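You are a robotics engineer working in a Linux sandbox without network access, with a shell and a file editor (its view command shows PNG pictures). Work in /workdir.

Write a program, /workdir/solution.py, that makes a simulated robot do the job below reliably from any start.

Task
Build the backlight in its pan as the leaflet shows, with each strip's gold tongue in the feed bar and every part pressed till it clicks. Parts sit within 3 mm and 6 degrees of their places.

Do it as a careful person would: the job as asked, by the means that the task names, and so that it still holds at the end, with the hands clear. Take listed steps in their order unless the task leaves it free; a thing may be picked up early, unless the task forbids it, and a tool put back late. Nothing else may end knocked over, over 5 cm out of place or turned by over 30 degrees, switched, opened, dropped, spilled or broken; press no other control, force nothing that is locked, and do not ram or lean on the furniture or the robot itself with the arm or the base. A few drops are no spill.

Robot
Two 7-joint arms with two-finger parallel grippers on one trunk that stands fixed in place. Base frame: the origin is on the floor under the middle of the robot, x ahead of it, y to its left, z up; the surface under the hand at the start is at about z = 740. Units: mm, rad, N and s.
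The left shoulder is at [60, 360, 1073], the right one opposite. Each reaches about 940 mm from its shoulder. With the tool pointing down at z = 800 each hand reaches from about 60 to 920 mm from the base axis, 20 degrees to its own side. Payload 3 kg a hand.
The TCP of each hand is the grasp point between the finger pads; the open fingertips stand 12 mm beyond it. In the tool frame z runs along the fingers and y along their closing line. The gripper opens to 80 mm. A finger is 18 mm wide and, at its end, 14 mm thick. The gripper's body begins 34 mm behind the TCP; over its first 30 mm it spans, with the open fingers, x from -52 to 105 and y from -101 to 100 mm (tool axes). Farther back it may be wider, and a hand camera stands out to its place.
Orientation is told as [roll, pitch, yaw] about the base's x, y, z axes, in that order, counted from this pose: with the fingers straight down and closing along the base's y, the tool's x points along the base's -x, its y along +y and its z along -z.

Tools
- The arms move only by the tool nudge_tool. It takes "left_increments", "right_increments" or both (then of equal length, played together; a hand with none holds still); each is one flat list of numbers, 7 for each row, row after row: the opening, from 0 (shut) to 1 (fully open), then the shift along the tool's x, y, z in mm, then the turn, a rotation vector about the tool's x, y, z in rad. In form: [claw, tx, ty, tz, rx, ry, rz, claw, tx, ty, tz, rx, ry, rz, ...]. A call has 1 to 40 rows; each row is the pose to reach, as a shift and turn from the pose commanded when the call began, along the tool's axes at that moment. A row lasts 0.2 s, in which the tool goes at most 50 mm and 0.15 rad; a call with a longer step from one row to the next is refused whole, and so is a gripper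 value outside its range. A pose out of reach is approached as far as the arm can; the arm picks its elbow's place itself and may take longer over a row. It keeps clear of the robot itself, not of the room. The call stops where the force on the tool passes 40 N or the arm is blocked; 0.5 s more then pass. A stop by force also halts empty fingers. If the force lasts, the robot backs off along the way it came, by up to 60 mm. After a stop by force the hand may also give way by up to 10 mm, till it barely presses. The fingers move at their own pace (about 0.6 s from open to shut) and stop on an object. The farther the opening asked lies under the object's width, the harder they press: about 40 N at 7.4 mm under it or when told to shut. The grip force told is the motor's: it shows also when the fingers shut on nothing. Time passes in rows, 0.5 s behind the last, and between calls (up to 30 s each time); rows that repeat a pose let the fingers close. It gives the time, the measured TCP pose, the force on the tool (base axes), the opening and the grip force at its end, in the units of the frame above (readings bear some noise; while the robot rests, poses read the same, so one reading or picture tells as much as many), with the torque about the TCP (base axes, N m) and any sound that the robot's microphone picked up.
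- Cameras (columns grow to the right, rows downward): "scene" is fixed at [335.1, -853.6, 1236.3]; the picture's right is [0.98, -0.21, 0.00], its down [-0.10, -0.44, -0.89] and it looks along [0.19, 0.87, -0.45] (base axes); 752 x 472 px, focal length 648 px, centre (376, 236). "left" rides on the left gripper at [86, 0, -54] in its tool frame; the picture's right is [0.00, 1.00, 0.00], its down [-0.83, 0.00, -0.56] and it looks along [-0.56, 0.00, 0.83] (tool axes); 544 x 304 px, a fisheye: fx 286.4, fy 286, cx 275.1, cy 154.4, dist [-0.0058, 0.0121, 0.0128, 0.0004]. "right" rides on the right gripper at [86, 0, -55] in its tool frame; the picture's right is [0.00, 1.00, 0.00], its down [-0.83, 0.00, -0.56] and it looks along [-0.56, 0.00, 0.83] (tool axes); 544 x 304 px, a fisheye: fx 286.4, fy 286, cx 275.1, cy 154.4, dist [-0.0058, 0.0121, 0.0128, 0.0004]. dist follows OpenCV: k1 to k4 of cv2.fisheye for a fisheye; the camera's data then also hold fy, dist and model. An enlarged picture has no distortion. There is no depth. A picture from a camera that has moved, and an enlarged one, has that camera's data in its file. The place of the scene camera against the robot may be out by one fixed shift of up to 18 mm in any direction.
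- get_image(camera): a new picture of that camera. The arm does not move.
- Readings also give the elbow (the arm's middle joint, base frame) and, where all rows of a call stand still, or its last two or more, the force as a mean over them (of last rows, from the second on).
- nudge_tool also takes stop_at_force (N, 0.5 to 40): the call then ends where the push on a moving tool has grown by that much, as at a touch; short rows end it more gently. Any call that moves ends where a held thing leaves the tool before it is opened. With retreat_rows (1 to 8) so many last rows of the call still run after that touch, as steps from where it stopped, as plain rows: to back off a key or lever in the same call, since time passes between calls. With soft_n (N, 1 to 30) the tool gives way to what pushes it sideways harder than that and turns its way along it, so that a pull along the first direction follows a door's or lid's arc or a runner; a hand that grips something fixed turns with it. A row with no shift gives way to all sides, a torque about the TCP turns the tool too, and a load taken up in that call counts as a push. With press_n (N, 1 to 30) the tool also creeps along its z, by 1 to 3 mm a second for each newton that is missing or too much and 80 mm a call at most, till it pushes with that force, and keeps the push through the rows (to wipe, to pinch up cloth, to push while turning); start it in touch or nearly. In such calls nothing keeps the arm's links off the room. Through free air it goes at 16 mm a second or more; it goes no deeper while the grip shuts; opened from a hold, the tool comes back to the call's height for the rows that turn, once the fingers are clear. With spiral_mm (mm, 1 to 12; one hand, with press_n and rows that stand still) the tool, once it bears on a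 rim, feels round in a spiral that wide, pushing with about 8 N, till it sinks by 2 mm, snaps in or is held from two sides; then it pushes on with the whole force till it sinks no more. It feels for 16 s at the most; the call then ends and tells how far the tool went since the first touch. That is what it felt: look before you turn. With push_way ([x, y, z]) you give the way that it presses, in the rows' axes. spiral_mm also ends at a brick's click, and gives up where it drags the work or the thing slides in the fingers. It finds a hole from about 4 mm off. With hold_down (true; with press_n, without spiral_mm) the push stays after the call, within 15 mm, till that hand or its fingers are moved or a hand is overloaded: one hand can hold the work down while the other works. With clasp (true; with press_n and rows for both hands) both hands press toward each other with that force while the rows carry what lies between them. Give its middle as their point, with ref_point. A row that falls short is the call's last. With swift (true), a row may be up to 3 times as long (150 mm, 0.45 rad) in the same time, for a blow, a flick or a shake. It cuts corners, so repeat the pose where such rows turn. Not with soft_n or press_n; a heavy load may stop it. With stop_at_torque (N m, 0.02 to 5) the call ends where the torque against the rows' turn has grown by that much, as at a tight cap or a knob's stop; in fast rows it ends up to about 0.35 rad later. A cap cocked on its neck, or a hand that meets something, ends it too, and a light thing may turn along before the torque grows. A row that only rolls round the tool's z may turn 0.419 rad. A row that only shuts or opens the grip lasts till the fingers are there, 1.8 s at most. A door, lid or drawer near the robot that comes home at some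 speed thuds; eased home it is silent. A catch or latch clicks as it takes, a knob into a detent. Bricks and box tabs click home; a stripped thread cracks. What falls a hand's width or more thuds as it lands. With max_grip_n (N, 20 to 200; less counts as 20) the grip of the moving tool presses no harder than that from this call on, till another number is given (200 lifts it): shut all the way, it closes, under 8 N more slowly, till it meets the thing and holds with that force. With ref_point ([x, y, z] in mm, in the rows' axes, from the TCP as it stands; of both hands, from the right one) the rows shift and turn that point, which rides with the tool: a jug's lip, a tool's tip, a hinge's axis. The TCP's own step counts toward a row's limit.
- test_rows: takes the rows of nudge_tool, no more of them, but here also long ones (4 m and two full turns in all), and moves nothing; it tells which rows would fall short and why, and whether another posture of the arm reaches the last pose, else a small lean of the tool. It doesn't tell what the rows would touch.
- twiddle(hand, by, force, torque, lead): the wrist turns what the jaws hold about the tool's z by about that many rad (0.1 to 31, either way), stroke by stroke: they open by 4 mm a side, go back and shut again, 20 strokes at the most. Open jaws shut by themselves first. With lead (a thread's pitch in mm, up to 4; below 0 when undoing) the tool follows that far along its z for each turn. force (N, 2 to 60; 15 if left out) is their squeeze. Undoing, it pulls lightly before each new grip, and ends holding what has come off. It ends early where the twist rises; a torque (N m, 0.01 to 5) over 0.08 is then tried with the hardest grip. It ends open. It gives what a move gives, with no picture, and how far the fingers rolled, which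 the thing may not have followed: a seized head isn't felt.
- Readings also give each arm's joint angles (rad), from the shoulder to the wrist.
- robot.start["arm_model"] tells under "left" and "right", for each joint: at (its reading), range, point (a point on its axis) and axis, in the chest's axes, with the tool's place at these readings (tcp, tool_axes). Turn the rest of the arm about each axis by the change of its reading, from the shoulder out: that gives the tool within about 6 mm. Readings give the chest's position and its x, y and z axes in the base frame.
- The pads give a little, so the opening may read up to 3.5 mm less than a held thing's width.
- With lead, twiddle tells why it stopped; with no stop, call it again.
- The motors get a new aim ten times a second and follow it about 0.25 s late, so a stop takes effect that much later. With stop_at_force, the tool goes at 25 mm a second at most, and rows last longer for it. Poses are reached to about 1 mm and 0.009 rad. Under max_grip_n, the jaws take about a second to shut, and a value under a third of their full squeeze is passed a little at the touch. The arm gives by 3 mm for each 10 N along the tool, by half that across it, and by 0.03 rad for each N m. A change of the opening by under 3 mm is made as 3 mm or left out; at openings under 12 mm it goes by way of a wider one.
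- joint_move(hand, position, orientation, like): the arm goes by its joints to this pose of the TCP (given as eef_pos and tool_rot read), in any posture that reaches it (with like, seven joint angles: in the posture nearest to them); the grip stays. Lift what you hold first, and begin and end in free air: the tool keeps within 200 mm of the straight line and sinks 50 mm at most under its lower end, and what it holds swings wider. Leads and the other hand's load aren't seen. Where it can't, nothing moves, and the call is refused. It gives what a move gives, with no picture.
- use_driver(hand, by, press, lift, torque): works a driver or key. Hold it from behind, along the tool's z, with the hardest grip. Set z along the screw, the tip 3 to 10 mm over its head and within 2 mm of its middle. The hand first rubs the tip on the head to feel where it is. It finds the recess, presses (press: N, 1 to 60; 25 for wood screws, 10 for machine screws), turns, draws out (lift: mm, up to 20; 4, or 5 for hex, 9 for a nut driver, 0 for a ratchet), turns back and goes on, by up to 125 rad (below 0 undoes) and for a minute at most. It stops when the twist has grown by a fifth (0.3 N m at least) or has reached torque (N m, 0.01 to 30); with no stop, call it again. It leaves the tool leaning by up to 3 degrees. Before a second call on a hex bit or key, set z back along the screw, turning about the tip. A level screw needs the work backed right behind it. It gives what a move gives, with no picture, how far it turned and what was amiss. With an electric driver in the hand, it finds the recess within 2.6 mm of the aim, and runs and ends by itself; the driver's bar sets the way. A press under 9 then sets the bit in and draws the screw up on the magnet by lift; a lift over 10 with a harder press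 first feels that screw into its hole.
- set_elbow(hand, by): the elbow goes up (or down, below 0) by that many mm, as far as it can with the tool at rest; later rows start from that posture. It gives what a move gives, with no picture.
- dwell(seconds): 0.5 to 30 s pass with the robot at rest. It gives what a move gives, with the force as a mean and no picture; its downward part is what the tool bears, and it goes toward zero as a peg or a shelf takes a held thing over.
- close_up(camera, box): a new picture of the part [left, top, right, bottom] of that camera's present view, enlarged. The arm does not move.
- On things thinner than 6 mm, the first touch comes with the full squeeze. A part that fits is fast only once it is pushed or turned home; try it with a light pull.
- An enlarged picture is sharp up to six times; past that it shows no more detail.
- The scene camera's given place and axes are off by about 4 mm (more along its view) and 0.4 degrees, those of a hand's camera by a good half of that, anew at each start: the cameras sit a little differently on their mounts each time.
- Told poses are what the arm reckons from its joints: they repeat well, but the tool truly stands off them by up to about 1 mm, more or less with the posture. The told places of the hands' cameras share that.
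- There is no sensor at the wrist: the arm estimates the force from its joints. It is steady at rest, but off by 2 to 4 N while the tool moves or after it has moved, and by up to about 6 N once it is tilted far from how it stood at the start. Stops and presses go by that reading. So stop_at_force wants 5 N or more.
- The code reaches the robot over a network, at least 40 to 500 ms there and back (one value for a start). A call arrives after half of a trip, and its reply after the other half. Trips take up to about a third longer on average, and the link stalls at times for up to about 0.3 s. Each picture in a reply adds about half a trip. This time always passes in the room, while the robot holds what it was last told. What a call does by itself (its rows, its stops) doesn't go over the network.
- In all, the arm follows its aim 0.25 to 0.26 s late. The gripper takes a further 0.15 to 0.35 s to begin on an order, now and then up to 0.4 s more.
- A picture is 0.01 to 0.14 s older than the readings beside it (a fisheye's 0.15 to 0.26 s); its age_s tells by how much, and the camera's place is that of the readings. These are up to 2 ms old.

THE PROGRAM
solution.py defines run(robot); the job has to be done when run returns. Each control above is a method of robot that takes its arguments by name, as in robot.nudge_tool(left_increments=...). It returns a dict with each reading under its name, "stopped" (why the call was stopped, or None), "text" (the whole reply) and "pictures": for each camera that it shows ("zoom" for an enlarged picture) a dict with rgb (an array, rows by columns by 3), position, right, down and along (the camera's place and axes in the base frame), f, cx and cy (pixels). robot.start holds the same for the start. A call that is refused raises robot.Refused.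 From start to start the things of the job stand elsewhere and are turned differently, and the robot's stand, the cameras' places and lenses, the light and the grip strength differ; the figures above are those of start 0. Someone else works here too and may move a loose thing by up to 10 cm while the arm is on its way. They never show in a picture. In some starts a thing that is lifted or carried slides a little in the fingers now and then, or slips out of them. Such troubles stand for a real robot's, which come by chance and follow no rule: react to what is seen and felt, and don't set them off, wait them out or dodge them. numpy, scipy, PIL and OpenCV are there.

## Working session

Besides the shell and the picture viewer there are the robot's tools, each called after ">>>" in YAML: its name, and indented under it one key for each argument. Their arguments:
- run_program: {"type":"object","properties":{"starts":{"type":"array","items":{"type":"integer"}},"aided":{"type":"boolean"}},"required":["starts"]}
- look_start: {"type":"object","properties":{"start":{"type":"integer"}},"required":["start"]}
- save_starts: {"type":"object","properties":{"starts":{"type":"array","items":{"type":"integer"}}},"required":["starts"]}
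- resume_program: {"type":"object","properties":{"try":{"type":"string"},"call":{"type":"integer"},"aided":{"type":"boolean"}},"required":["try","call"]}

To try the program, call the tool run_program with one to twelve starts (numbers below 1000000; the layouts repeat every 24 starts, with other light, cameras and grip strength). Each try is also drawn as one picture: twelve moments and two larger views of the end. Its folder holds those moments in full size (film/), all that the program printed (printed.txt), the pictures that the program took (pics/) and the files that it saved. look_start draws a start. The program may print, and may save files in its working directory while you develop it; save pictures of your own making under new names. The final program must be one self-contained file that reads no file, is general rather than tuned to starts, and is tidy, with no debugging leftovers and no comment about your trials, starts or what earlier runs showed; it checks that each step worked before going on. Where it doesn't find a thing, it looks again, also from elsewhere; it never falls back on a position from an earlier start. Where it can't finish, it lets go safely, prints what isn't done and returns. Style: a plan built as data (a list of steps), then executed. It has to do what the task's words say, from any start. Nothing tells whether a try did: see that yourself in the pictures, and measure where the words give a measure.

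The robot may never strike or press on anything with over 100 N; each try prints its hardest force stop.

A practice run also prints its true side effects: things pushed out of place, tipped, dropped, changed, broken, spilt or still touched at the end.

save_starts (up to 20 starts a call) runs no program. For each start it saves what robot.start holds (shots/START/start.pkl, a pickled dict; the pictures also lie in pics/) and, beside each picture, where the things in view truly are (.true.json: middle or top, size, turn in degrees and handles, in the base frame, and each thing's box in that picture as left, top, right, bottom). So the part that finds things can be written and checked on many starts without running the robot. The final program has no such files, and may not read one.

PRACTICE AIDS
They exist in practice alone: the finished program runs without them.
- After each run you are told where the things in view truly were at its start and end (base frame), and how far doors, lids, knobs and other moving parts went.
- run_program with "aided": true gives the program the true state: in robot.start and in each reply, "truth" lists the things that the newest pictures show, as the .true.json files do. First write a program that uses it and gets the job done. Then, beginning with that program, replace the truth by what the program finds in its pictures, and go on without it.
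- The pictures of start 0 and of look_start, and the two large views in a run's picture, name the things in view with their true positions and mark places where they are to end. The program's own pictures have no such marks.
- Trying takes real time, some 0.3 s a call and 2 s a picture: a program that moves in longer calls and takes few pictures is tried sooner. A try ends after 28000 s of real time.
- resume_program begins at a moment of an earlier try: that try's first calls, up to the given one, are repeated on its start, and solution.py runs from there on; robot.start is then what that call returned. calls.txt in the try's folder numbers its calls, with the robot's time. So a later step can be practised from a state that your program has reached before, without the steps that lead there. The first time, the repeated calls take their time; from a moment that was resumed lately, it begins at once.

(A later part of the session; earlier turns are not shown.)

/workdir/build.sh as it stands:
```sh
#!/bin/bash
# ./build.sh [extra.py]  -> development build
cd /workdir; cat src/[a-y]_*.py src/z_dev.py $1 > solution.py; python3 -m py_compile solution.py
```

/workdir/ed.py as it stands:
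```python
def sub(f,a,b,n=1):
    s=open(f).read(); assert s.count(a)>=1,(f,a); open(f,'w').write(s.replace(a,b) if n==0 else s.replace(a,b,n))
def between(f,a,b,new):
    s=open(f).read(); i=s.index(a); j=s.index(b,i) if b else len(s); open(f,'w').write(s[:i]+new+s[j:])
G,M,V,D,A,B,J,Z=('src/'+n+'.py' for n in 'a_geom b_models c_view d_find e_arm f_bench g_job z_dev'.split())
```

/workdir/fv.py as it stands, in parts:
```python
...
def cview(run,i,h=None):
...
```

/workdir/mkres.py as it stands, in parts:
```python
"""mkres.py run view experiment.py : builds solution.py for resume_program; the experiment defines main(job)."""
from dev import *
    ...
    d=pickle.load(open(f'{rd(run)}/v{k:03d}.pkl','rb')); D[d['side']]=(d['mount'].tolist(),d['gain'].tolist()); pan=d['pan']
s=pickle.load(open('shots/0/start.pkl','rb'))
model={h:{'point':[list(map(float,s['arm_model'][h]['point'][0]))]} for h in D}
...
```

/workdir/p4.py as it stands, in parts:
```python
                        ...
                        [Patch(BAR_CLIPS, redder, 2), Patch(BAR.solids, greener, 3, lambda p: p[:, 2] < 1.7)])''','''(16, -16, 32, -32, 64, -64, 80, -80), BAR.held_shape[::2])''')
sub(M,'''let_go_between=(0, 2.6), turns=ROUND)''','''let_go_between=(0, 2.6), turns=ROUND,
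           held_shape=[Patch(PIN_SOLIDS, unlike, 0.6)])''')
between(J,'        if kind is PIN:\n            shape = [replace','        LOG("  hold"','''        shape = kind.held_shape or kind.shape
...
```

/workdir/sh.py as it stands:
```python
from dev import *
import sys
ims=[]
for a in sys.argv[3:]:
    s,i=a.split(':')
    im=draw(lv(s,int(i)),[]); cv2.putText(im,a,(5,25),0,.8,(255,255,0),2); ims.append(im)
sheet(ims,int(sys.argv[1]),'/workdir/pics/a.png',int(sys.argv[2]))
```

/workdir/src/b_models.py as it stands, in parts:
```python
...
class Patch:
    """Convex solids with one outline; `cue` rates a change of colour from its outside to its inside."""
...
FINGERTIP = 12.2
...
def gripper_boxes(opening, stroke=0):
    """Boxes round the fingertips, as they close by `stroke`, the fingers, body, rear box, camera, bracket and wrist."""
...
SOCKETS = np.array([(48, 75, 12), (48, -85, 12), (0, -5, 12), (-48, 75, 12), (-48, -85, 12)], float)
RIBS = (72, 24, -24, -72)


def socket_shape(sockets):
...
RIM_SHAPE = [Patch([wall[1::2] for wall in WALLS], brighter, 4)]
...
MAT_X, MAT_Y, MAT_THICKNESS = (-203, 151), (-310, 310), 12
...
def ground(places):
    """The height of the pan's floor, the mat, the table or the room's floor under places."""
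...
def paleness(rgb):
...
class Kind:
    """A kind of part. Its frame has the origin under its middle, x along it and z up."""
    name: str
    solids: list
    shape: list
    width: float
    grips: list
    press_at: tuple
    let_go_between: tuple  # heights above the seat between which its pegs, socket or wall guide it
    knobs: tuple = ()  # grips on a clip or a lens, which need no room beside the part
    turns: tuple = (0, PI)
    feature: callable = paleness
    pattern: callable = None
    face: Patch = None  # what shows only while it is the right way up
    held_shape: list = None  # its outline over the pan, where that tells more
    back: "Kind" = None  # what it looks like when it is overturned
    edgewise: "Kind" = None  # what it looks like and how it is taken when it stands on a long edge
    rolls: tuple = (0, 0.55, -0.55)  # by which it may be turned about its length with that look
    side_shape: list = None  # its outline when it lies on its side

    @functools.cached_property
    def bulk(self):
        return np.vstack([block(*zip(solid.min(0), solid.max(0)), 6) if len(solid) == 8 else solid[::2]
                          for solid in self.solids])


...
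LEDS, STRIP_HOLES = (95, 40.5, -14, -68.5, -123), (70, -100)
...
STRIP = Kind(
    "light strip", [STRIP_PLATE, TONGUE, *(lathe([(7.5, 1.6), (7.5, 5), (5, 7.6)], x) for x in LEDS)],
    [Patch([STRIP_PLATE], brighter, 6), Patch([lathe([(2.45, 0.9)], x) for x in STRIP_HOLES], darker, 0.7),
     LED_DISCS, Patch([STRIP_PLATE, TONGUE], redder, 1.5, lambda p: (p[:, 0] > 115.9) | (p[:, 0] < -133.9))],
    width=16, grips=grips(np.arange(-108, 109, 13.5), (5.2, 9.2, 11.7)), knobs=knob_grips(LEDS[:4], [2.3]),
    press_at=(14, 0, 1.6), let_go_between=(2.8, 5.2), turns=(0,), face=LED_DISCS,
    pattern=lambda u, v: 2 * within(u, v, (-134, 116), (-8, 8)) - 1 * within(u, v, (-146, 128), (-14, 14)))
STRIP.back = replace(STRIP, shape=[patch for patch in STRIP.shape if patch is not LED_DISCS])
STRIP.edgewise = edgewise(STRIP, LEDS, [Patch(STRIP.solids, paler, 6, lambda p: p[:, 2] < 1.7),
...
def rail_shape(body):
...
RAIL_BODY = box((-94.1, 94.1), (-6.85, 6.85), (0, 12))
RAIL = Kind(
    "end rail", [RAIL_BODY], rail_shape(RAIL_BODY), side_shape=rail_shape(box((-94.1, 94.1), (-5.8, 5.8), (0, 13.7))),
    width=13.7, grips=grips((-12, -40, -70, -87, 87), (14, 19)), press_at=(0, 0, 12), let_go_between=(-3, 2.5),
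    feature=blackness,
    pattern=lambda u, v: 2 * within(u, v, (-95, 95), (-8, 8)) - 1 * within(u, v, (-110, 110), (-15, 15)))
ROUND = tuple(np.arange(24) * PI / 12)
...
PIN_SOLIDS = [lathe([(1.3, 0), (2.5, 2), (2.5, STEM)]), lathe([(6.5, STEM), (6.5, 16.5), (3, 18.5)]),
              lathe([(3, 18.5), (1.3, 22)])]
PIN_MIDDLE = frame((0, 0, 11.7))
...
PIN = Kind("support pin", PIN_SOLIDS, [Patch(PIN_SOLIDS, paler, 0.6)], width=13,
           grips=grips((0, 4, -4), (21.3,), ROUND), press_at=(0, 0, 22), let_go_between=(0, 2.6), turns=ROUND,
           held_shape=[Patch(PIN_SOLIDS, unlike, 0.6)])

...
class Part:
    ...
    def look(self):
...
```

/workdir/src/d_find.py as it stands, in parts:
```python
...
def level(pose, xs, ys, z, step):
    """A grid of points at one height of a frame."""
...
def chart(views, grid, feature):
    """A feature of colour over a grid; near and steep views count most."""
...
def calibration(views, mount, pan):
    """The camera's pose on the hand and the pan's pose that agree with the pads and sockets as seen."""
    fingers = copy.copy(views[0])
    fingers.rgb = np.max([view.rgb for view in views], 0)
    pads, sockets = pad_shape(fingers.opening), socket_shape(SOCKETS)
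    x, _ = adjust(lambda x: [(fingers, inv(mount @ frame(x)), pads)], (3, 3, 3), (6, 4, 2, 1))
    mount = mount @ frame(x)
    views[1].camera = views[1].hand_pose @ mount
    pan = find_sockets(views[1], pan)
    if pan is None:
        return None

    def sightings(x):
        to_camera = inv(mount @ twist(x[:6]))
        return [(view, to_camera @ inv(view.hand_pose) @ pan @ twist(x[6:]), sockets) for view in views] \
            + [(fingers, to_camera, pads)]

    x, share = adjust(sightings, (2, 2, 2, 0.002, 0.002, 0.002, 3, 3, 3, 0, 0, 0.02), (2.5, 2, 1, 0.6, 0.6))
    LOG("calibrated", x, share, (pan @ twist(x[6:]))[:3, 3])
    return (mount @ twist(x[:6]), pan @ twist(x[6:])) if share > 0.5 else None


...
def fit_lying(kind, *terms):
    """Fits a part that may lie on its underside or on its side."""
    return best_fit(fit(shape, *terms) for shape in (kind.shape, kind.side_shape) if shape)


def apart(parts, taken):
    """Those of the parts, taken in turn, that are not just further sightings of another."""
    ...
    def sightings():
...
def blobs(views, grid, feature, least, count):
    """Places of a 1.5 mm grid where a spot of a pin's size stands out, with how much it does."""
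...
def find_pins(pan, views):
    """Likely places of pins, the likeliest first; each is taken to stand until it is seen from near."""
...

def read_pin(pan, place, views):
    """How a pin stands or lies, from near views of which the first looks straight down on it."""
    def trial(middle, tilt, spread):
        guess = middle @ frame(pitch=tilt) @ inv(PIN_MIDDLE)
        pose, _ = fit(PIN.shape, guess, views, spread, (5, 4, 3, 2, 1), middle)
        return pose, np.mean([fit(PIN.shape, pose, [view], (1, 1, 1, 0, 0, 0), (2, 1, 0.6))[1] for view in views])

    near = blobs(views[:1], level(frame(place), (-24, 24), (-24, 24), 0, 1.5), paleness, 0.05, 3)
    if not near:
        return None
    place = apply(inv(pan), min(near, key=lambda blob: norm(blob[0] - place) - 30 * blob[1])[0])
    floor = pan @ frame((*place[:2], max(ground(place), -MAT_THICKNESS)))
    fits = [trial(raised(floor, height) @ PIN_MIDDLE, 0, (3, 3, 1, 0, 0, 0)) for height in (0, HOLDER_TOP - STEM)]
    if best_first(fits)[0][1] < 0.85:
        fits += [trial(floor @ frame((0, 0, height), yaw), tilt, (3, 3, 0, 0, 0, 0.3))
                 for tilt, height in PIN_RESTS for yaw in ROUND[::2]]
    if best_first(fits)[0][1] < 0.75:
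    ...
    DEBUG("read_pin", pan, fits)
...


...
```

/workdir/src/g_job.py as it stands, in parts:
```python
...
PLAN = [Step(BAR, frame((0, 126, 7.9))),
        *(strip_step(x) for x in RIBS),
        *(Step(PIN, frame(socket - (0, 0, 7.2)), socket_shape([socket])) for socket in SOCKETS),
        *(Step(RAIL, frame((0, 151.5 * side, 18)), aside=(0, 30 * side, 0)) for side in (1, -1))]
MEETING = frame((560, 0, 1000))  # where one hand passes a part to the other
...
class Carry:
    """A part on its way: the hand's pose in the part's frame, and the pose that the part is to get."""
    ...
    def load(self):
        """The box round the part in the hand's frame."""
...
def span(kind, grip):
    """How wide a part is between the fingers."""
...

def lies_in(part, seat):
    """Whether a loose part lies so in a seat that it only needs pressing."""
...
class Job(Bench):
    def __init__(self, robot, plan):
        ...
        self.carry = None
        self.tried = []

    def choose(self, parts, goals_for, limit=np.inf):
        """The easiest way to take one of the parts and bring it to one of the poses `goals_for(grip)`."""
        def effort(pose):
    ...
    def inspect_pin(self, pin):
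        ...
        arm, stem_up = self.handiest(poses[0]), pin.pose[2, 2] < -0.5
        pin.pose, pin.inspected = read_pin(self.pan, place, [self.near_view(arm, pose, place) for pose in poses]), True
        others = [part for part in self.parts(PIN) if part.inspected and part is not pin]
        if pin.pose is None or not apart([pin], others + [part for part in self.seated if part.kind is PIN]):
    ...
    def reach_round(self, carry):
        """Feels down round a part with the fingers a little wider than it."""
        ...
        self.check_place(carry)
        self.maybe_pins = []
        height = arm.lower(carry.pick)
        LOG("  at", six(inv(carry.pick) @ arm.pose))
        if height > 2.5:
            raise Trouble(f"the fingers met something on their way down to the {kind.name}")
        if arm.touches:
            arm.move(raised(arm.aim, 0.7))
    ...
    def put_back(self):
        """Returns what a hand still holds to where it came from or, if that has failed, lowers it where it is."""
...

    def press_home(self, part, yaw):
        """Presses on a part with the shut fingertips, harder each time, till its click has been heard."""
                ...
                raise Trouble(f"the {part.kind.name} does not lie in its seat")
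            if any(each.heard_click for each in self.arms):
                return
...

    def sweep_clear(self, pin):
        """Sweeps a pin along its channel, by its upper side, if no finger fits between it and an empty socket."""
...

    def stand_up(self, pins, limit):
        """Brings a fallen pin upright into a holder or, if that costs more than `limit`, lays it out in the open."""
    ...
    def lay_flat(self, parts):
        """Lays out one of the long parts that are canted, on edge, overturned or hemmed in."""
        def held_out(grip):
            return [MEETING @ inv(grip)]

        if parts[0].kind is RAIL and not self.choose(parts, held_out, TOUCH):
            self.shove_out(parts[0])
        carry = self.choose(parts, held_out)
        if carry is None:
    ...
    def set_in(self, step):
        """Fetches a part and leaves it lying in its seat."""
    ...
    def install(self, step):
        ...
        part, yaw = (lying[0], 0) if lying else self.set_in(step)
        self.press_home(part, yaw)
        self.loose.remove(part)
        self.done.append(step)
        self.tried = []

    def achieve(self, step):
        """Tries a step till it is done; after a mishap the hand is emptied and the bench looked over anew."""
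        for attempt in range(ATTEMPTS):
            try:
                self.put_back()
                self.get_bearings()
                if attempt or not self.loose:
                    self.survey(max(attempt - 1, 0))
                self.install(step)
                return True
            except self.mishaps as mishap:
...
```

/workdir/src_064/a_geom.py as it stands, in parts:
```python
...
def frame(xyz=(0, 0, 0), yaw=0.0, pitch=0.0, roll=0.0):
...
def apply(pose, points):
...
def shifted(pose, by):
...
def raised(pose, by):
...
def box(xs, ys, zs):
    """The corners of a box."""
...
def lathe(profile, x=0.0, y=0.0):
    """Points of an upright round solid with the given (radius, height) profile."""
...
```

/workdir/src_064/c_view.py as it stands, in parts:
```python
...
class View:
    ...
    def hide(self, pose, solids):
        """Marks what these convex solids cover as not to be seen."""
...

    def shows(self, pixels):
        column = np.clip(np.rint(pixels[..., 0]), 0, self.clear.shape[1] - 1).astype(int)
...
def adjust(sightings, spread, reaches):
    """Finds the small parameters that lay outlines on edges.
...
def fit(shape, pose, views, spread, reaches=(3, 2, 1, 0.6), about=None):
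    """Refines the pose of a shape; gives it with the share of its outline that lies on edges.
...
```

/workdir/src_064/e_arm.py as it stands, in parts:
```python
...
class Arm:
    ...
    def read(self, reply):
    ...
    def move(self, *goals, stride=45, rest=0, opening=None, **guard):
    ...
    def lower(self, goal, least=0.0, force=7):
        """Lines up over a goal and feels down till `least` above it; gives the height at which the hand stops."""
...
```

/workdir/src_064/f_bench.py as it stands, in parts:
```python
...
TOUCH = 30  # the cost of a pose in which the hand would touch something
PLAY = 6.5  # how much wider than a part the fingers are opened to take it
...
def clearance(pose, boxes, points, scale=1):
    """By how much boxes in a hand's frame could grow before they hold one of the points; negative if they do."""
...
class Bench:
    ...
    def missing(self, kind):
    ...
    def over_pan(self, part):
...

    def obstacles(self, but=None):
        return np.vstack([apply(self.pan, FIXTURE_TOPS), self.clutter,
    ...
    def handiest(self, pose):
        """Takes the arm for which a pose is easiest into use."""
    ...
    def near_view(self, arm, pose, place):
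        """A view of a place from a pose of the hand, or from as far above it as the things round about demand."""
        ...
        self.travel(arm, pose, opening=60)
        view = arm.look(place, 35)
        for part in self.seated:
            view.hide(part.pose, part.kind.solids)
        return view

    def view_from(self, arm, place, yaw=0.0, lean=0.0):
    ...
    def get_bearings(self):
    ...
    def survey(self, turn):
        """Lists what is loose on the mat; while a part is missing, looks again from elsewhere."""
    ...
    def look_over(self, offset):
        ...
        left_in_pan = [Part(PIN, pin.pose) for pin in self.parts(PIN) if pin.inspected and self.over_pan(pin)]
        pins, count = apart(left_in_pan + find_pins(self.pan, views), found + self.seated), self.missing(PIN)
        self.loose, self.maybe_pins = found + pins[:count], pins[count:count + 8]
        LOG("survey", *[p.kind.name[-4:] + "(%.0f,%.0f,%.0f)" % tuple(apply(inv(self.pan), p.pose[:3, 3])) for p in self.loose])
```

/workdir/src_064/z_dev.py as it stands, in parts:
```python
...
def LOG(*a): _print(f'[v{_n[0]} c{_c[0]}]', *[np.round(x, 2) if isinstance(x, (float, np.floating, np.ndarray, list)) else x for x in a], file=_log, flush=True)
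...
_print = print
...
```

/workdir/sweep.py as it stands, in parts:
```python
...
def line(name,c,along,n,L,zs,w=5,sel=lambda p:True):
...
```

```bash
cd /workdir && export OMP_NUM_THREADS=1 OPENBLAS_NUM_THREADS=1; python - <<'P'
from ed import *
sub(D,'''    x, share = adjust(sightings, (2, 2, 2, 0.002, 0.002, 0.002, 3, 3, 3, 0, 0, 0.02), (2.5, 2, 1, 0.6, 0.6))
''','''    spread = (2, 2, 2, 0.002, 0.002, 0.002, 3, 3, 3, 0, 0, 0.02)
    x, _ = adjust(sightings, spread, (2.5, 2, 1, 0.6, 0.6))
    _, share = adjust(lambda rest: sightings(x + rest)[:-1], spread, [1])
''')
sub(D,'''def read_pin(''','''def find_pins_on(strips, views):
    """Likely places of pins on seated strips, which are as white as they: where a plain stretch is not plain."""
    def unevenness(view, grid):
        colours, seen = view.chart(grid)
        slope = ndimage.gaussian_filter(paleness(colours), 1, order=(1, 0))
        return np.where(ndimage.minimum_filter(seen, 7), abs(slope), np.nan)

    found = []
    for strip in strips:
        grid = level(strip.pose, (-123, 116), (-9, 10), 5, 1)
        slopes = np.ma.masked_invalid([unevenness(view, grid) for view in views])
        scores = ndimage.gaussian_filter1d(slopes.mean(0).filled(0).mean(1), 5)
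        found.append((grid[scores.argmax()].mean(0) + (0, 0, 3), scores.max()))
    LOG("  on strips", *[np.r_[p, 100 * s] for p, s in found])
    return [blob for blob in found if blob[1] > 0.006]


def read_pin(''')
P
cat > t42.py <<'P'
from fv import *
for run,A in (('064_363',(44,64,92,120)),('064_362',(47,75,103))):
  for a in A:
    V=[cview(run,a+k) for k in range(10)]; pan=V[0].pan
    pan,_=fit(RIM_SHAPE,pan,V,(4,4,0,0,0,.02),(8,5,3,2,1))
    S=[Part(s.kind,pan@s.seat) for s in PLAN[:9]]
    for v in V:
        for p in S: v.hide(p.pose,p.kind.solids if p.kind is not STRIP else p.kind.solids[1:]+[lathe([(3,1.6),(2,7)],x) for x in STRIP_HOLES])
    find_pins_on(S[1:5],V)
P
python t42.py
```

```text
  on strips [ 555.24 -102.84  771.39    0.43] [507.8   87.3  771.39   0.62] [459.57   9.44 771.39   0.64] [411.58  11.58 771.39   5.83]
  on strips [555.55 -46.99 771.39   0.48] [507.86  86.12 771.39   0.6 ] [459.68   9.24 771.39   0.7 ] [411.69  12.35 771.39   5.74]
  on strips [555.6    9.33 771.39   0.46] [507.43 -78.57 771.39   0.51] [459.6    8.53 771.39   0.7 ] [411.61  12.62 771.39   6.01]
  on strips [555.67 -23.78 771.39   0.36] [507.55 -79.68 771.39   0.7 ] [459.74  10.43 771.39   0.55] [411.75  12.53 771.39   6.27]
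  on strips [ 557.45 -146.65  772.19    0.48] [509.33 -12.69 772.19   0.51] [461.4  -88.74 772.19   0.58] [ 413.48 -176.78  772.19    0.56]
  on strips [558.05 -88.63 772.19   0.49] [ 510.3  -144.85  772.19    0.51] [462.05 -90.07 772.19   0.78] [413.8  -34.29 772.19   0.45]
  on strips [ 557.8  -144.15  772.19    0.38] [509.5  -13.26 772.19   0.57] [461.67 -88.36 772.19   0.82] [ 413.92 -201.47  772.19    0.59]
```

```bash
cd /workdir && export OMP_NUM_THREADS=1 OPENBLAS_NUM_THREADS=1; python - <<'P'
from ed import *
between(D,'def find_pins_on(','def read_pin(','''def find_pins_on_strips(seated, views):
    """Pins on the seated strips, which are as white as they, show where a plain stretch is not plain."""
    def unevenness(view, grid):
        colours, seen = view.chart(grid)
        slope = ndimage.gaussian_filter(paleness(colours), 1, order=(1, 0))
        return np.where(ndimage.minimum_filter(seen, 7), abs(slope), np.nan)

    views, found = [view.without(seated, but_plates=True) for view in views], []
    for grid in (level(part.pose, (-123, 116), (-9, 10), 5, 1) for part in seated if part.kind is STRIP):
        slopes = np.ma.masked_invalid([unevenness(view, grid) for view in views])
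        scores = ndimage.gaussian_filter1d(slopes.mean(0).filled(0).mean(1), 5)
        LOG("  on strip", grid[scores.argmax()].mean(0), 100 * scores.max())
        if scores.max() > 0.02:
            found.append(Part(PIN, frame(grid[scores.argmax()].mean(0) + (0, 0, 3)) @ inv(PIN_MIDDLE)))
    return found


''')
sub(D,'def read_pin(pan, place, views):','def read_pin(pan, place, views, on_strip):')
sub(D,'pose, _ = fit(PIN.shape, guess, views, spread','pose, _ = fit(shape, guess, views, spread')
sub(D,'np.mean([fit(PIN.shape, pose, [view]','np.mean([fit(shape, pose, [view]')
between(D,'    near = blobs(views[:1]','    fits = [trial(raised(floor','''    if on_strip:
        shape, floor = PIN.other_shape, frame((*place[:2], pan[2, 3] + STRIP_TOP))
    else:
        near = blobs(views[:1], level(frame(place), (-24, 24), (-24, 24), 0, 1.5), paleness, 0.05, 3)
        if not near:
            return None
        place = apply(inv(pan), min(near, key=lambda blob: norm(blob[0] - place) - 30 * blob[1])[0])
        shape, floor = PIN.shape, pan @ frame((*place[:2], max(ground(place), -MAT_THICKNESS)))
''')
sub(D,'kind.side_shape','kind.other_shape')
sub(D,'"""Fits a part that may lie on its underside or on its side."""','"""Fits a part by whichever of its outlines matches."""')
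sub(M,'side_shape: list = None  # its outline when it lies on its side','other_shape: list = None  # its outline when it lies on its side (a rail) or on something white (a pin)\n    relief: list = None  # what stands out from its plain plate')
sub(M,'''    "end rail", [RAIL_BODY], rail_shape(RAIL_BODY), side_shape=rail_shape(box((-94.1, 94.1), (-5.8, 5.8), (0, 13.7))),
''','''    "end rail", [RAIL_BODY], rail_shape(RAIL_BODY), other_shape=rail_shape(box((-94.1, 94.1), (-5.8, 5.8), (0, 13.7))),
''')
sub(M,'''turns=ROUND,
           held_shape=[Patch(PIN_SOLIDS, unlike, 0.6)])''','''turns=ROUND)
PIN.held_shape = PIN.other_shape = [Patch(PIN_SOLIDS, unlike, 0.6)]''')
sub(M,'STRIP.back = replace','STRIP.relief = STRIP.solids[1:] + [lathe([(3, 1.6), (2, 7)], x) for x in STRIP_HOLES]\nSTRIP.back = replace')
sub(M,'RIBS = (72, 24, -24, -72)\n','RIBS = (72, 24, -24, -72)\nSTRIP_TOP, LENS_TOP = 13.1, 19.1\n')
sub(V,'''    def shows(self''','''    def without(self, parts, but_plates=False):
        """A copy in which the parts are not to be seen."""
        view = copy.deepcopy(self)
        for part in parts:
            view.hide(part.pose, part.kind.relief if but_plates and part.kind.relief else part.kind.solids)
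        return view

    def shows(self''')
sub(B,'''        view = arm.look(place, 35)
        for part in self.seated:
            view.hide(part.pose, part.kind.solids)
        return view
''','''        return arm.look(place, 35).without(self.seated, but_plates=self.on_strip(place))
''')
sub(B,'''    def obstacles(self''','''    def on_strip(self, place):
        return any((abs(apply(inv(part.pose), place) - (0, 0, 10)) < (134, 8, 5)).all()
                   for part in self.seated if part.kind is STRIP)

    def obstacles(self''')
sub(B,'''        pins, count = apart(left_in_pan + find_pins(self.pan, views), found + self.seated), self.missing(PIN)
''','''        pins = apart(left_in_pan + find_pins(self.pan, views), found + self.seated)
        count = self.missing(PIN)
        pins[count - 1:count - 1] = apart(on_strips, found)
''')
sub(B,'''        found = []
        for kind in (RAIL''','''        found, on_strips = [], find_pins_on_strips(self.seated, views)
        for kind in (RAIL''')
sub(J,'''        pin.pose, pin.inspected = read_pin(self.pan, place, [self.near_view(arm, pose, place) for pose in poses]), True
''','''        views = [self.near_view(arm, pose, place) for pose in poses]
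        pin.pose, pin.inspected = read_pin(self.pan, place, views, self.on_strip(place)), True
''')
between(J,'    def sweep_clear(','    def stand_up(','''    def sweep(self, pin, tips, shift):
        """Reaches round a pin's upper side, the fingertips at `tips` of the pan, and moves along their closing line."""
        start = self.pan @ raised(tips, 0.3 + FINGERTIP)
        carry = Carry(self.handiest(start), pin, inv(pin.pose) @ start, shifted(pin.pose, shift * start[:3, 1]))
        self.reach_round(carry)
        carry.arm.move(carry.arm.aim @ frame((0, shift, 0)), stride=2, stop_at_force=10)
        carry.arm.move(raised(carry.arm.aim, 24), stride=8)
        pin.pose, pin.inspected = carry.goal, False

    def sweep_clear(self, pin):
        """Sweeps a pin away from a lens or an empty socket that leaves no room for a finger; tells whether it did."""
        middle = (pin.pose @ PIN_MIDDLE)[:3, 3]
        place = apply(inv(self.pan), middle)
        if self.on_strip(middle) and not self.choose([pin], held_out, TOUCH / 2):
            away = np.sign(min(place[1] - np.array(LEDS), key=abs))
            self.sweep(pin, frame((*place[:2], LENS_TOP), 0.5 * away * np.sign(place[0])), 34 * away)
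            return True
        socket = min(SOCKETS[-self.missing(PIN):], key=lambda top: norm(top - place))
        x, y, z = place - socket
        shift = np.clip(socket[1] + np.copysign(44, y), -124, 108) - place[1]
        if abs(x) > 14 or z > 0 or shift * np.sign(y) < 6:
            return False
        self.sweep(pin, frame(socket + (x / 2, y, 0)), shift)
        return True

''')
sub(J,'''        def held_out(grip):
            return [MEETING @ inv(grip)]

''','')
sub(J,'def lies_in(','''def held_out(grip):
    """The pose of a part that is held in free air."""
    return [MEETING @ inv(grip)]


def lies_in(''')
P
cat > mkres2.py <<'P'
import sys,re
s=open('mkres.py').read()
a=s.index('run,i='); b=s.index("s=pickle.load(open('shots/0")
exec(s[:a]+"C,pan=pickle.load(open(f'conv/{sys.argv[1]}/cal.pkl','rb')); D={h:(c[0].tolist(),c[1].tolist()) for h,c in C.items()}\n"+s[b:].replace('argv[3]','argv[2]'))
P
cat > x_onstrip.py <<'P'

def main(job):
    global ATTEMPTS
    ATTEMPTS = 3
    job.done = PLAN[:9]
    job.achieve(PLAN[9])
P
python mkres2.py 363 x_onstrip.py; sed -n 330,340p runs/064_start363/calls.txt
```

```text
330 713.0 s nudge_tool
331 714.5 s nudge_tool
332 716.0 s nudge_tool
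333 717.5 s nudge_tool
334 719.2 s nudge_tool
335 721.3 s nudge_tool
336 723.5 s nudge_tool
337 725.6 s nudge_tool
338 731.0 s nudge_tool
339 731.4 s close_up
340 733.3 s nudge_tool
```

>>> resume_program:
  try: "064_start363"
  call: 338

```text
start 363: the program ran to its end; ended at 1115 s after 186 calls; force stops 0; side effects: none; picture: runs/072_start363/film.png
truly, at the start (base frame, mm): green feed bar middle [319.0, 140.0, 769.0], turned 0.0 degrees; short light strip middle [489.0, 204.0, 768.0], turned 0.0 degrees; short light strip middle [489.0, 250.0, 768.0], turned 180.0 degrees; short light strip middle [489.0, 296.0, 768.0], turned 0.0 degrees; short light strip middle [489.0, -184.0, 768.0], turned 180.0 degrees; white support pin middle [358.0, 142.0, 763.0], turned -28.0 degrees; white support pin middle [334.0, 8.0, 763.0], turned -63.0 degrees; white support pin middle [345.0, -33.0, 763.0], turned 90.0 degrees; white support pin middle [292.0, -53.0, 763.0], turned 176.0 degrees; white support pin middle [364.0, -95.0, 763.0], turned -89.0 degrees; black end rail middle [487.0, -232.0, 758.0], turned -90.0 degrees; black end rail middle [487.0, -278.0, 758.0], turned -90.0 degrees; backlight leaflet middle [732.0, 10.0, 885.0], turned -90.0 degrees; screen care caddy middle [502.0, 435.0, 755.0], turned -90.0 degrees; orange dust blower middle [632.0, -355.0, 792.0], turned -90.0 degrees; green job board middle [557.0, 10.0, 752.0], turned -90.0 degrees
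truly, at the end (base frame, mm): green feed bar middle [485.0, 136.0, 765.0], turned 90.0 degrees; short light strip middle [413.0, 8.0, 768.0], turned -90.0 degrees; short light strip middle [509.0, 8.0, 768.0], turned -90.0 degrees; short light strip middle [557.0, 8.0, 768.0], turned -90.0 degrees; short light strip middle [461.0, 8.0, 768.0], turned -90.0 degrees; white support pin middle [533.0, 85.0, 768.0], turned -28.0 degrees; white support pin middle [437.0, -75.0, 768.0], turned -153.0 degrees; white support pin middle [533.0, -75.0, 768.0], turned 90.0 degrees; white support pin middle [485.0, 5.0, 768.0], turned 175.0 degrees; white support pin middle [437.0, 85.0, 769.0], turned -88.0 degrees; black end rail middle [487.0, -232.0, 758.0], turned -90.0 degrees; black end rail middle [487.0, -278.0, 758.0], turned -90.0 degrees; backlight pan middle [485.0, 10.0, 765.0], turned -90.0 degrees; green job board middle [557.0, 10.0, 752.0], turned -90.0 degrees; yellow swab tube middle [318.0, -398.0, 780.0], turned -90.0 degrees; blue screen spray middle [322.0, -340.0, 795.0], turned -90.0 degrees
support pin at (-48, -85) of the pan: the right arm was stopped in row 6 (right hand): the force on the tool changed by as much as was asked; the commanded pose now lies on the row's line, as far along as the tool got
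support pin at (-48, -85) of the pan: no support pin is to be seen
seated 10 real 385 cpu 26
```

```bash
cd /workdir && cut -c1-200 runs/071*/log.txt | grep -v -E "joints|parked"
```

```text
cut: 'runs/071*/log.txt': No such file or directory
```

```bash
cd /workdir && cut -c1-200 runs/072*/log.txt | grep -v -E "joints|parked"; python sh.py 4 480 072_363:11 072_363:12 072_363:13 072_363:14 072_363:15 072_363:16 072_363:17 072_363:18
```

```text
[v5 c16]   untangled [-0.19 -0.8  -0.21  2.81 -0.17  1.12 -0.26] [-0.4  0.3  0.2  2.  -0.  -4. ]
[v10 c26]   pan [-0.32  0.59  0.    0.    0.   -0.52] 0.67
[v10 c26]   on strip [555.43 -45.74 768.39] 0.43
[v10 c26]   on strip [507.33 -79.61 768.39] 0.5
[v10 c26]   on strip [459.58   9.53 768.39] 0.57
[v10 c26]   on strip [411.58  11.66 768.39] 5.06
[v10 c26] survey rail(2,-242,0) rail(1,-288,0)  pin(-72,2,8)
[v10 c26] support pin at (-48, -85) of the pan
[v12 c30]   pin [-73.14   0.97  19.6 ] [ 1.   -0.07  0.  ] 0.95
[v13 c32]   pre [0.07 0.58 0.53 0.   0.   0.  ] 1.0
[v13 c38]   at [ 0.41  0.49  0.68 -1.99  2.01 -5.27]
[v13 c39] PRINT support pin at (-48, -85) of the pan: the right arm was stopped in row 6 (right hand): the force on the tool changed by as much as was asked; the commanded pose now lies on the row's l
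[v23 c61]   pan [-0.17 -0.22  0.    0.    0.    0.21] 0.7
[v23 c61]   on strip [555.27 -44.94 768.39] 0.34
[v23 c61]   on strip [507.18 -79.81 768.39] 0.52
[v23 c61]   on strip [459.41  10.31 768.39] 0.54
[v23 c61]   on strip [411.43  20.43 768.39] 5.19
[v23 c61] survey rail(2,-242,0) rail(2,-288,0)  pin(-72,11,8)
[v23 c61] support pin at (-48, -85) of the pan
[v25 c65]   pin [-68.14  11.17  19.67] [1.   0.04 0.01] 0.87
[v26 c67]   pre [0.09 0.1  0.27 0.   0.   0.  ] 0.91
[v26 c74]   at [ 0.8   1.12  0.6  -3.    3.    0.52]
[v28 c81]   pin [-54.75  31.64  19.11] [ 0.58 -0.56 -0.59] 0.28
[v28 c81] PRINT support pin at (-48, -85) of the pan: no support pin is to be seen
[v38 c102]   pan [ 0.06  0.17  0.    0.    0.   -0.24] 0.6
[v38 c102]   on strip [555.47   9.22 768.39] 0.41
[v38 c102]   on strip [507.22 -78.65 768.39] 0.46
[v38 c102]   on strip [459.46   8.49 768.39] 0.59
[v38 c102]   on strip [411.47  11.62 768.39] 0.59
[v38 c102] survey rail(2,-288,0) rail(2,-242,0)  pin(96,330,0)
[v38 c102] support pin at (-48, -85) of the pan
[v40 c107]   pin [101.15 330.92   4.91] [-0.87 -0.02 -0.5 ] 0.44
[v42 c111]   pin [-91.1  103.84  28.26] [-0.02  1.    0.05] 0.5
[v44 c115]   pin [-49.44   3.33   9.5 ] [-0.95  0.3   0.  ] 0.99
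[v44 c115]   spots [-160.    200.     13.51] [-145.   -265.      5.88] [-160.    125.      7.29] [-160.      5.      2.75] [-160.     20.      1.07] [-160.      5.      1.83] [-145.    215.      5.23]
[v44 c115]   option 25.8 left [-6.7 11.7] [-49.44   3.33  16.2   -0.05   0.  ] [-160.    20.    13.2   -0.     0. ]
[v45 c118]   pre [-0.1  -0.33 -0.65  0.   -0.    0.  ] 1.0
[v45 c126]   at [0.03 0.3  0.   1.97 7.01 7.53]
[v45 c127]   gripped 12.1 [-0.1   0.39 -0.1   0.   -0.    0.  ]
[v47 c139]   pin [-159.91   19.7     6.5 ] [-1.    0.03  0.  ] 0.99
[v47 c139]   option 8.55 left [-9.31 15.54] [-163.75   19.79   15.81    3.11    0.85] [-171.72  -35.     21.78   -0.     -0.47]
[v48 c143]   pre [ 0.04 -0.35 -0.12  0.   -0.    0.  ] 0.76
[v48 c150]   at [ 0.48 -0.29 -0.01  3.32 -2.    1.49]
[v48 c151]   gripped 12.1 [-0.   -0.19 -0.    2.49  9.01  1.25]
[v49 c155]   hold [-0.02 -0.   -0.03 -0.    0.   -0.  ] 0.7
[v49 c155]   holder [ 0.17 -0.05 -0.  ] 0.94 0.25
[v49 c158]   down 0.28 [ 0.07  0.06  0.28 -5.69 -5.21  3.64] False
[v51 c164]   pin [-164.87  -35.27   14.41] [0. 0. 1.] 0.93
[v51 c164]   option 0.29 left [ 0.  21.3] [-164.87  -35.27   24.01    0.     -0.  ] [-48.  -85.   26.1  -0.   -0. ]
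[v52 c167]   pre [ 0.36  0.06 -0.09  0.    0.    0.  ] 0.96
[v52 c173]   at [-0.15 -0.07  0.59  0.    1.   -2.  ]
[v52 c174]   gripped 12.1 [-0.1   0.03 -0.1   0.   -0.    0.  ]
[v53 c177]   hold [-0.    0.    0.34 -0.   -0.   -0.  ] 0.65
[v53 c177]   pan [ 0.1   0.42 -0.01  0.    0.   -0.28] 0.72
[v53 c180]   down 1.37 [ 0.83 -0.17  1.37 -0.    1.    3.04] False
[v53 c185]   press 24 -0.28 [ 0.67 -0.07] 1 [1.6 1.  1.6]
```

View /workdir/pics/a.png

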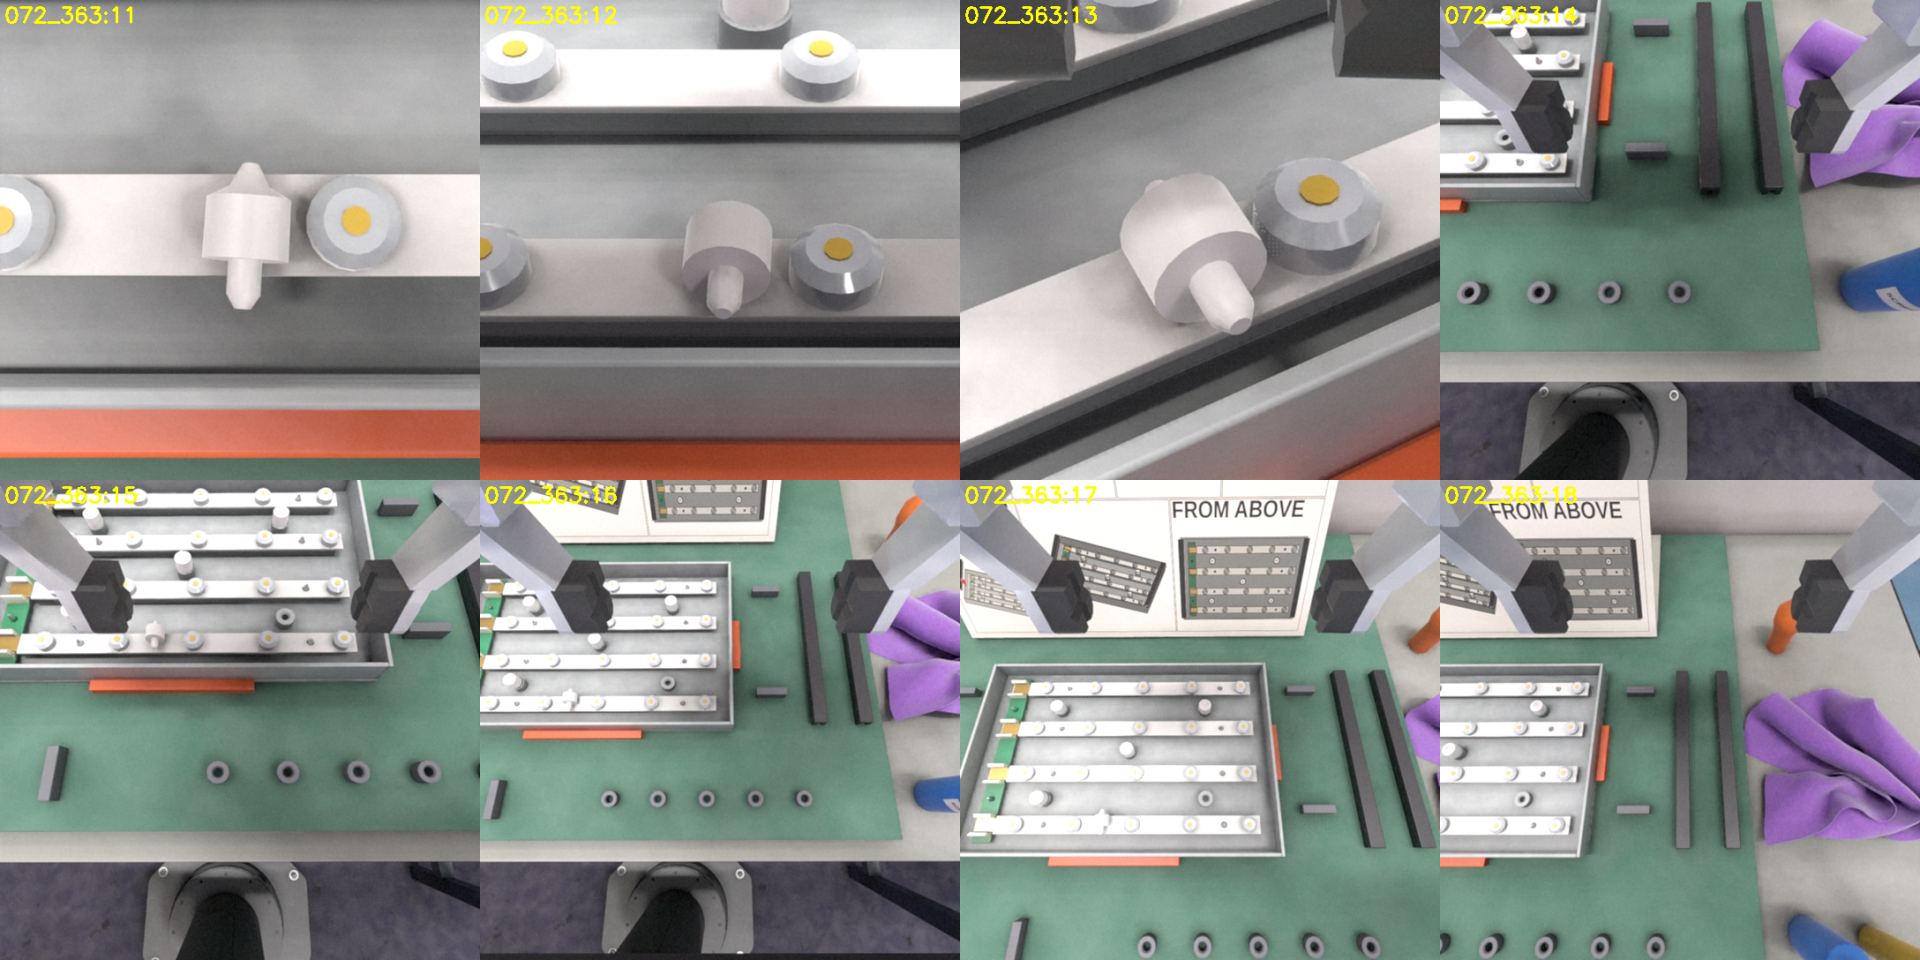

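```bash
cd /workdir && python - <<'P'
from ed import *
sub(J,'''        start = self.pan @ raised(tips, 0.3 + FINGERTIP)
''','''        start, obstacles = self.pan @ raised(tips, 0.3 + FINGERTIP), self.obstacles(but=pin)
        fingers = gripper_boxes(span(PIN, inv(pin.pose) @ start) + PLAY + 8, 8)[:2]
        shift *= next((k for k in (1, 0.8, 0.6)
                       if clearance(start @ frame((0, k * shift, 2)), fingers, obstacles) > 0), 0.4)
''')
sub(J,'frame((*place[:2], LENS_TOP), 0.5','frame((*place[:2], LENS_TOP + 1), 0.5')
sub(J,'''        self.maybe_pins = []
        height = arm.lower(carry.pick)
''','''        self.maybe_pins = []
        if self.over_pan(carry.part):
            self.brushed |= {step for step in self.done
                             if step.kind is PIN and norm((self.pan @ step.seat - carry.pick)[:2, 3]) < 80}
        height = arm.lower(carry.pick)
''')
sub(J,'''        self.tried = []

    def choose''','''        self.tried = []
        self.brushed = set()  # seated pins that the fingers may have loosened while they fetched something from the pan

    def choose''')
sub(J,'''        self.press_home(part, yaw)
        self.loose.remove(part)
        self.done.append(step)
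        self.tried = []
''','''        self.press_home(part, yaw)
        self.loose.remove(part)
        self.done.append(step)
        self.tried = []

    def press_again(self):
        while self.brushed:
            self.press_home(Part(PIN, self.pan @ self.brushed.pop().seat), 0, must_click=False)
''')
sub(J,'def press_home(self, part, yaw):','def press_home(self, part, yaw, must_click=True):')
sub(J,'if any(each.heard_click for each in self.arms):','if any(each.heard_click for each in self.arms) or not must_click:')
sub(J,'''                if attempt or not self.loose:
                    self.survey(max(attempt - 1, 0))
                self.install(step)
''','''                if step not in self.done:
                    if attempt or not self.loose:
                        self.survey(max(attempt - 1, 0))
                    self.install(step)
                self.press_again()
''')
P
cat > x_barloop.py <<'P'

def _run(robot):
    global MISSES
    job = Job(robot, PLAN); job.get_bearings(); job.survey(0); step = PLAN[0]; base = MISSES
    for err in ((0, 0), (0, 1.0), (0, -1.0), (1, 0), (0.7, -1.4), (-0.7, 1.4), (0, -2), (0, 0)):
        MISSES = (err,) + base
        try:
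            part, _ = job.set_in(step)
        except job.mishaps as m:
            _print(err, m); job.put_back(); job.survey(0); continue
        job.tried = []
        r = robot.get_image(camera=job.active.side)
        _print(err, [(np.round(apply(inv(job.pan), t['centre']), 1).tolist(), t['tilt']) for t in r['truth'] if 'feed' in t['name']])
        part.pose = raised(part.pose, 1)
        try: job.lay_flat([part])
        except job.mishaps as m:
            _print('lay', m); job.put_back(); job.survey(0)
P
./build.sh x_barloop.py
```

```text
(no output)
```

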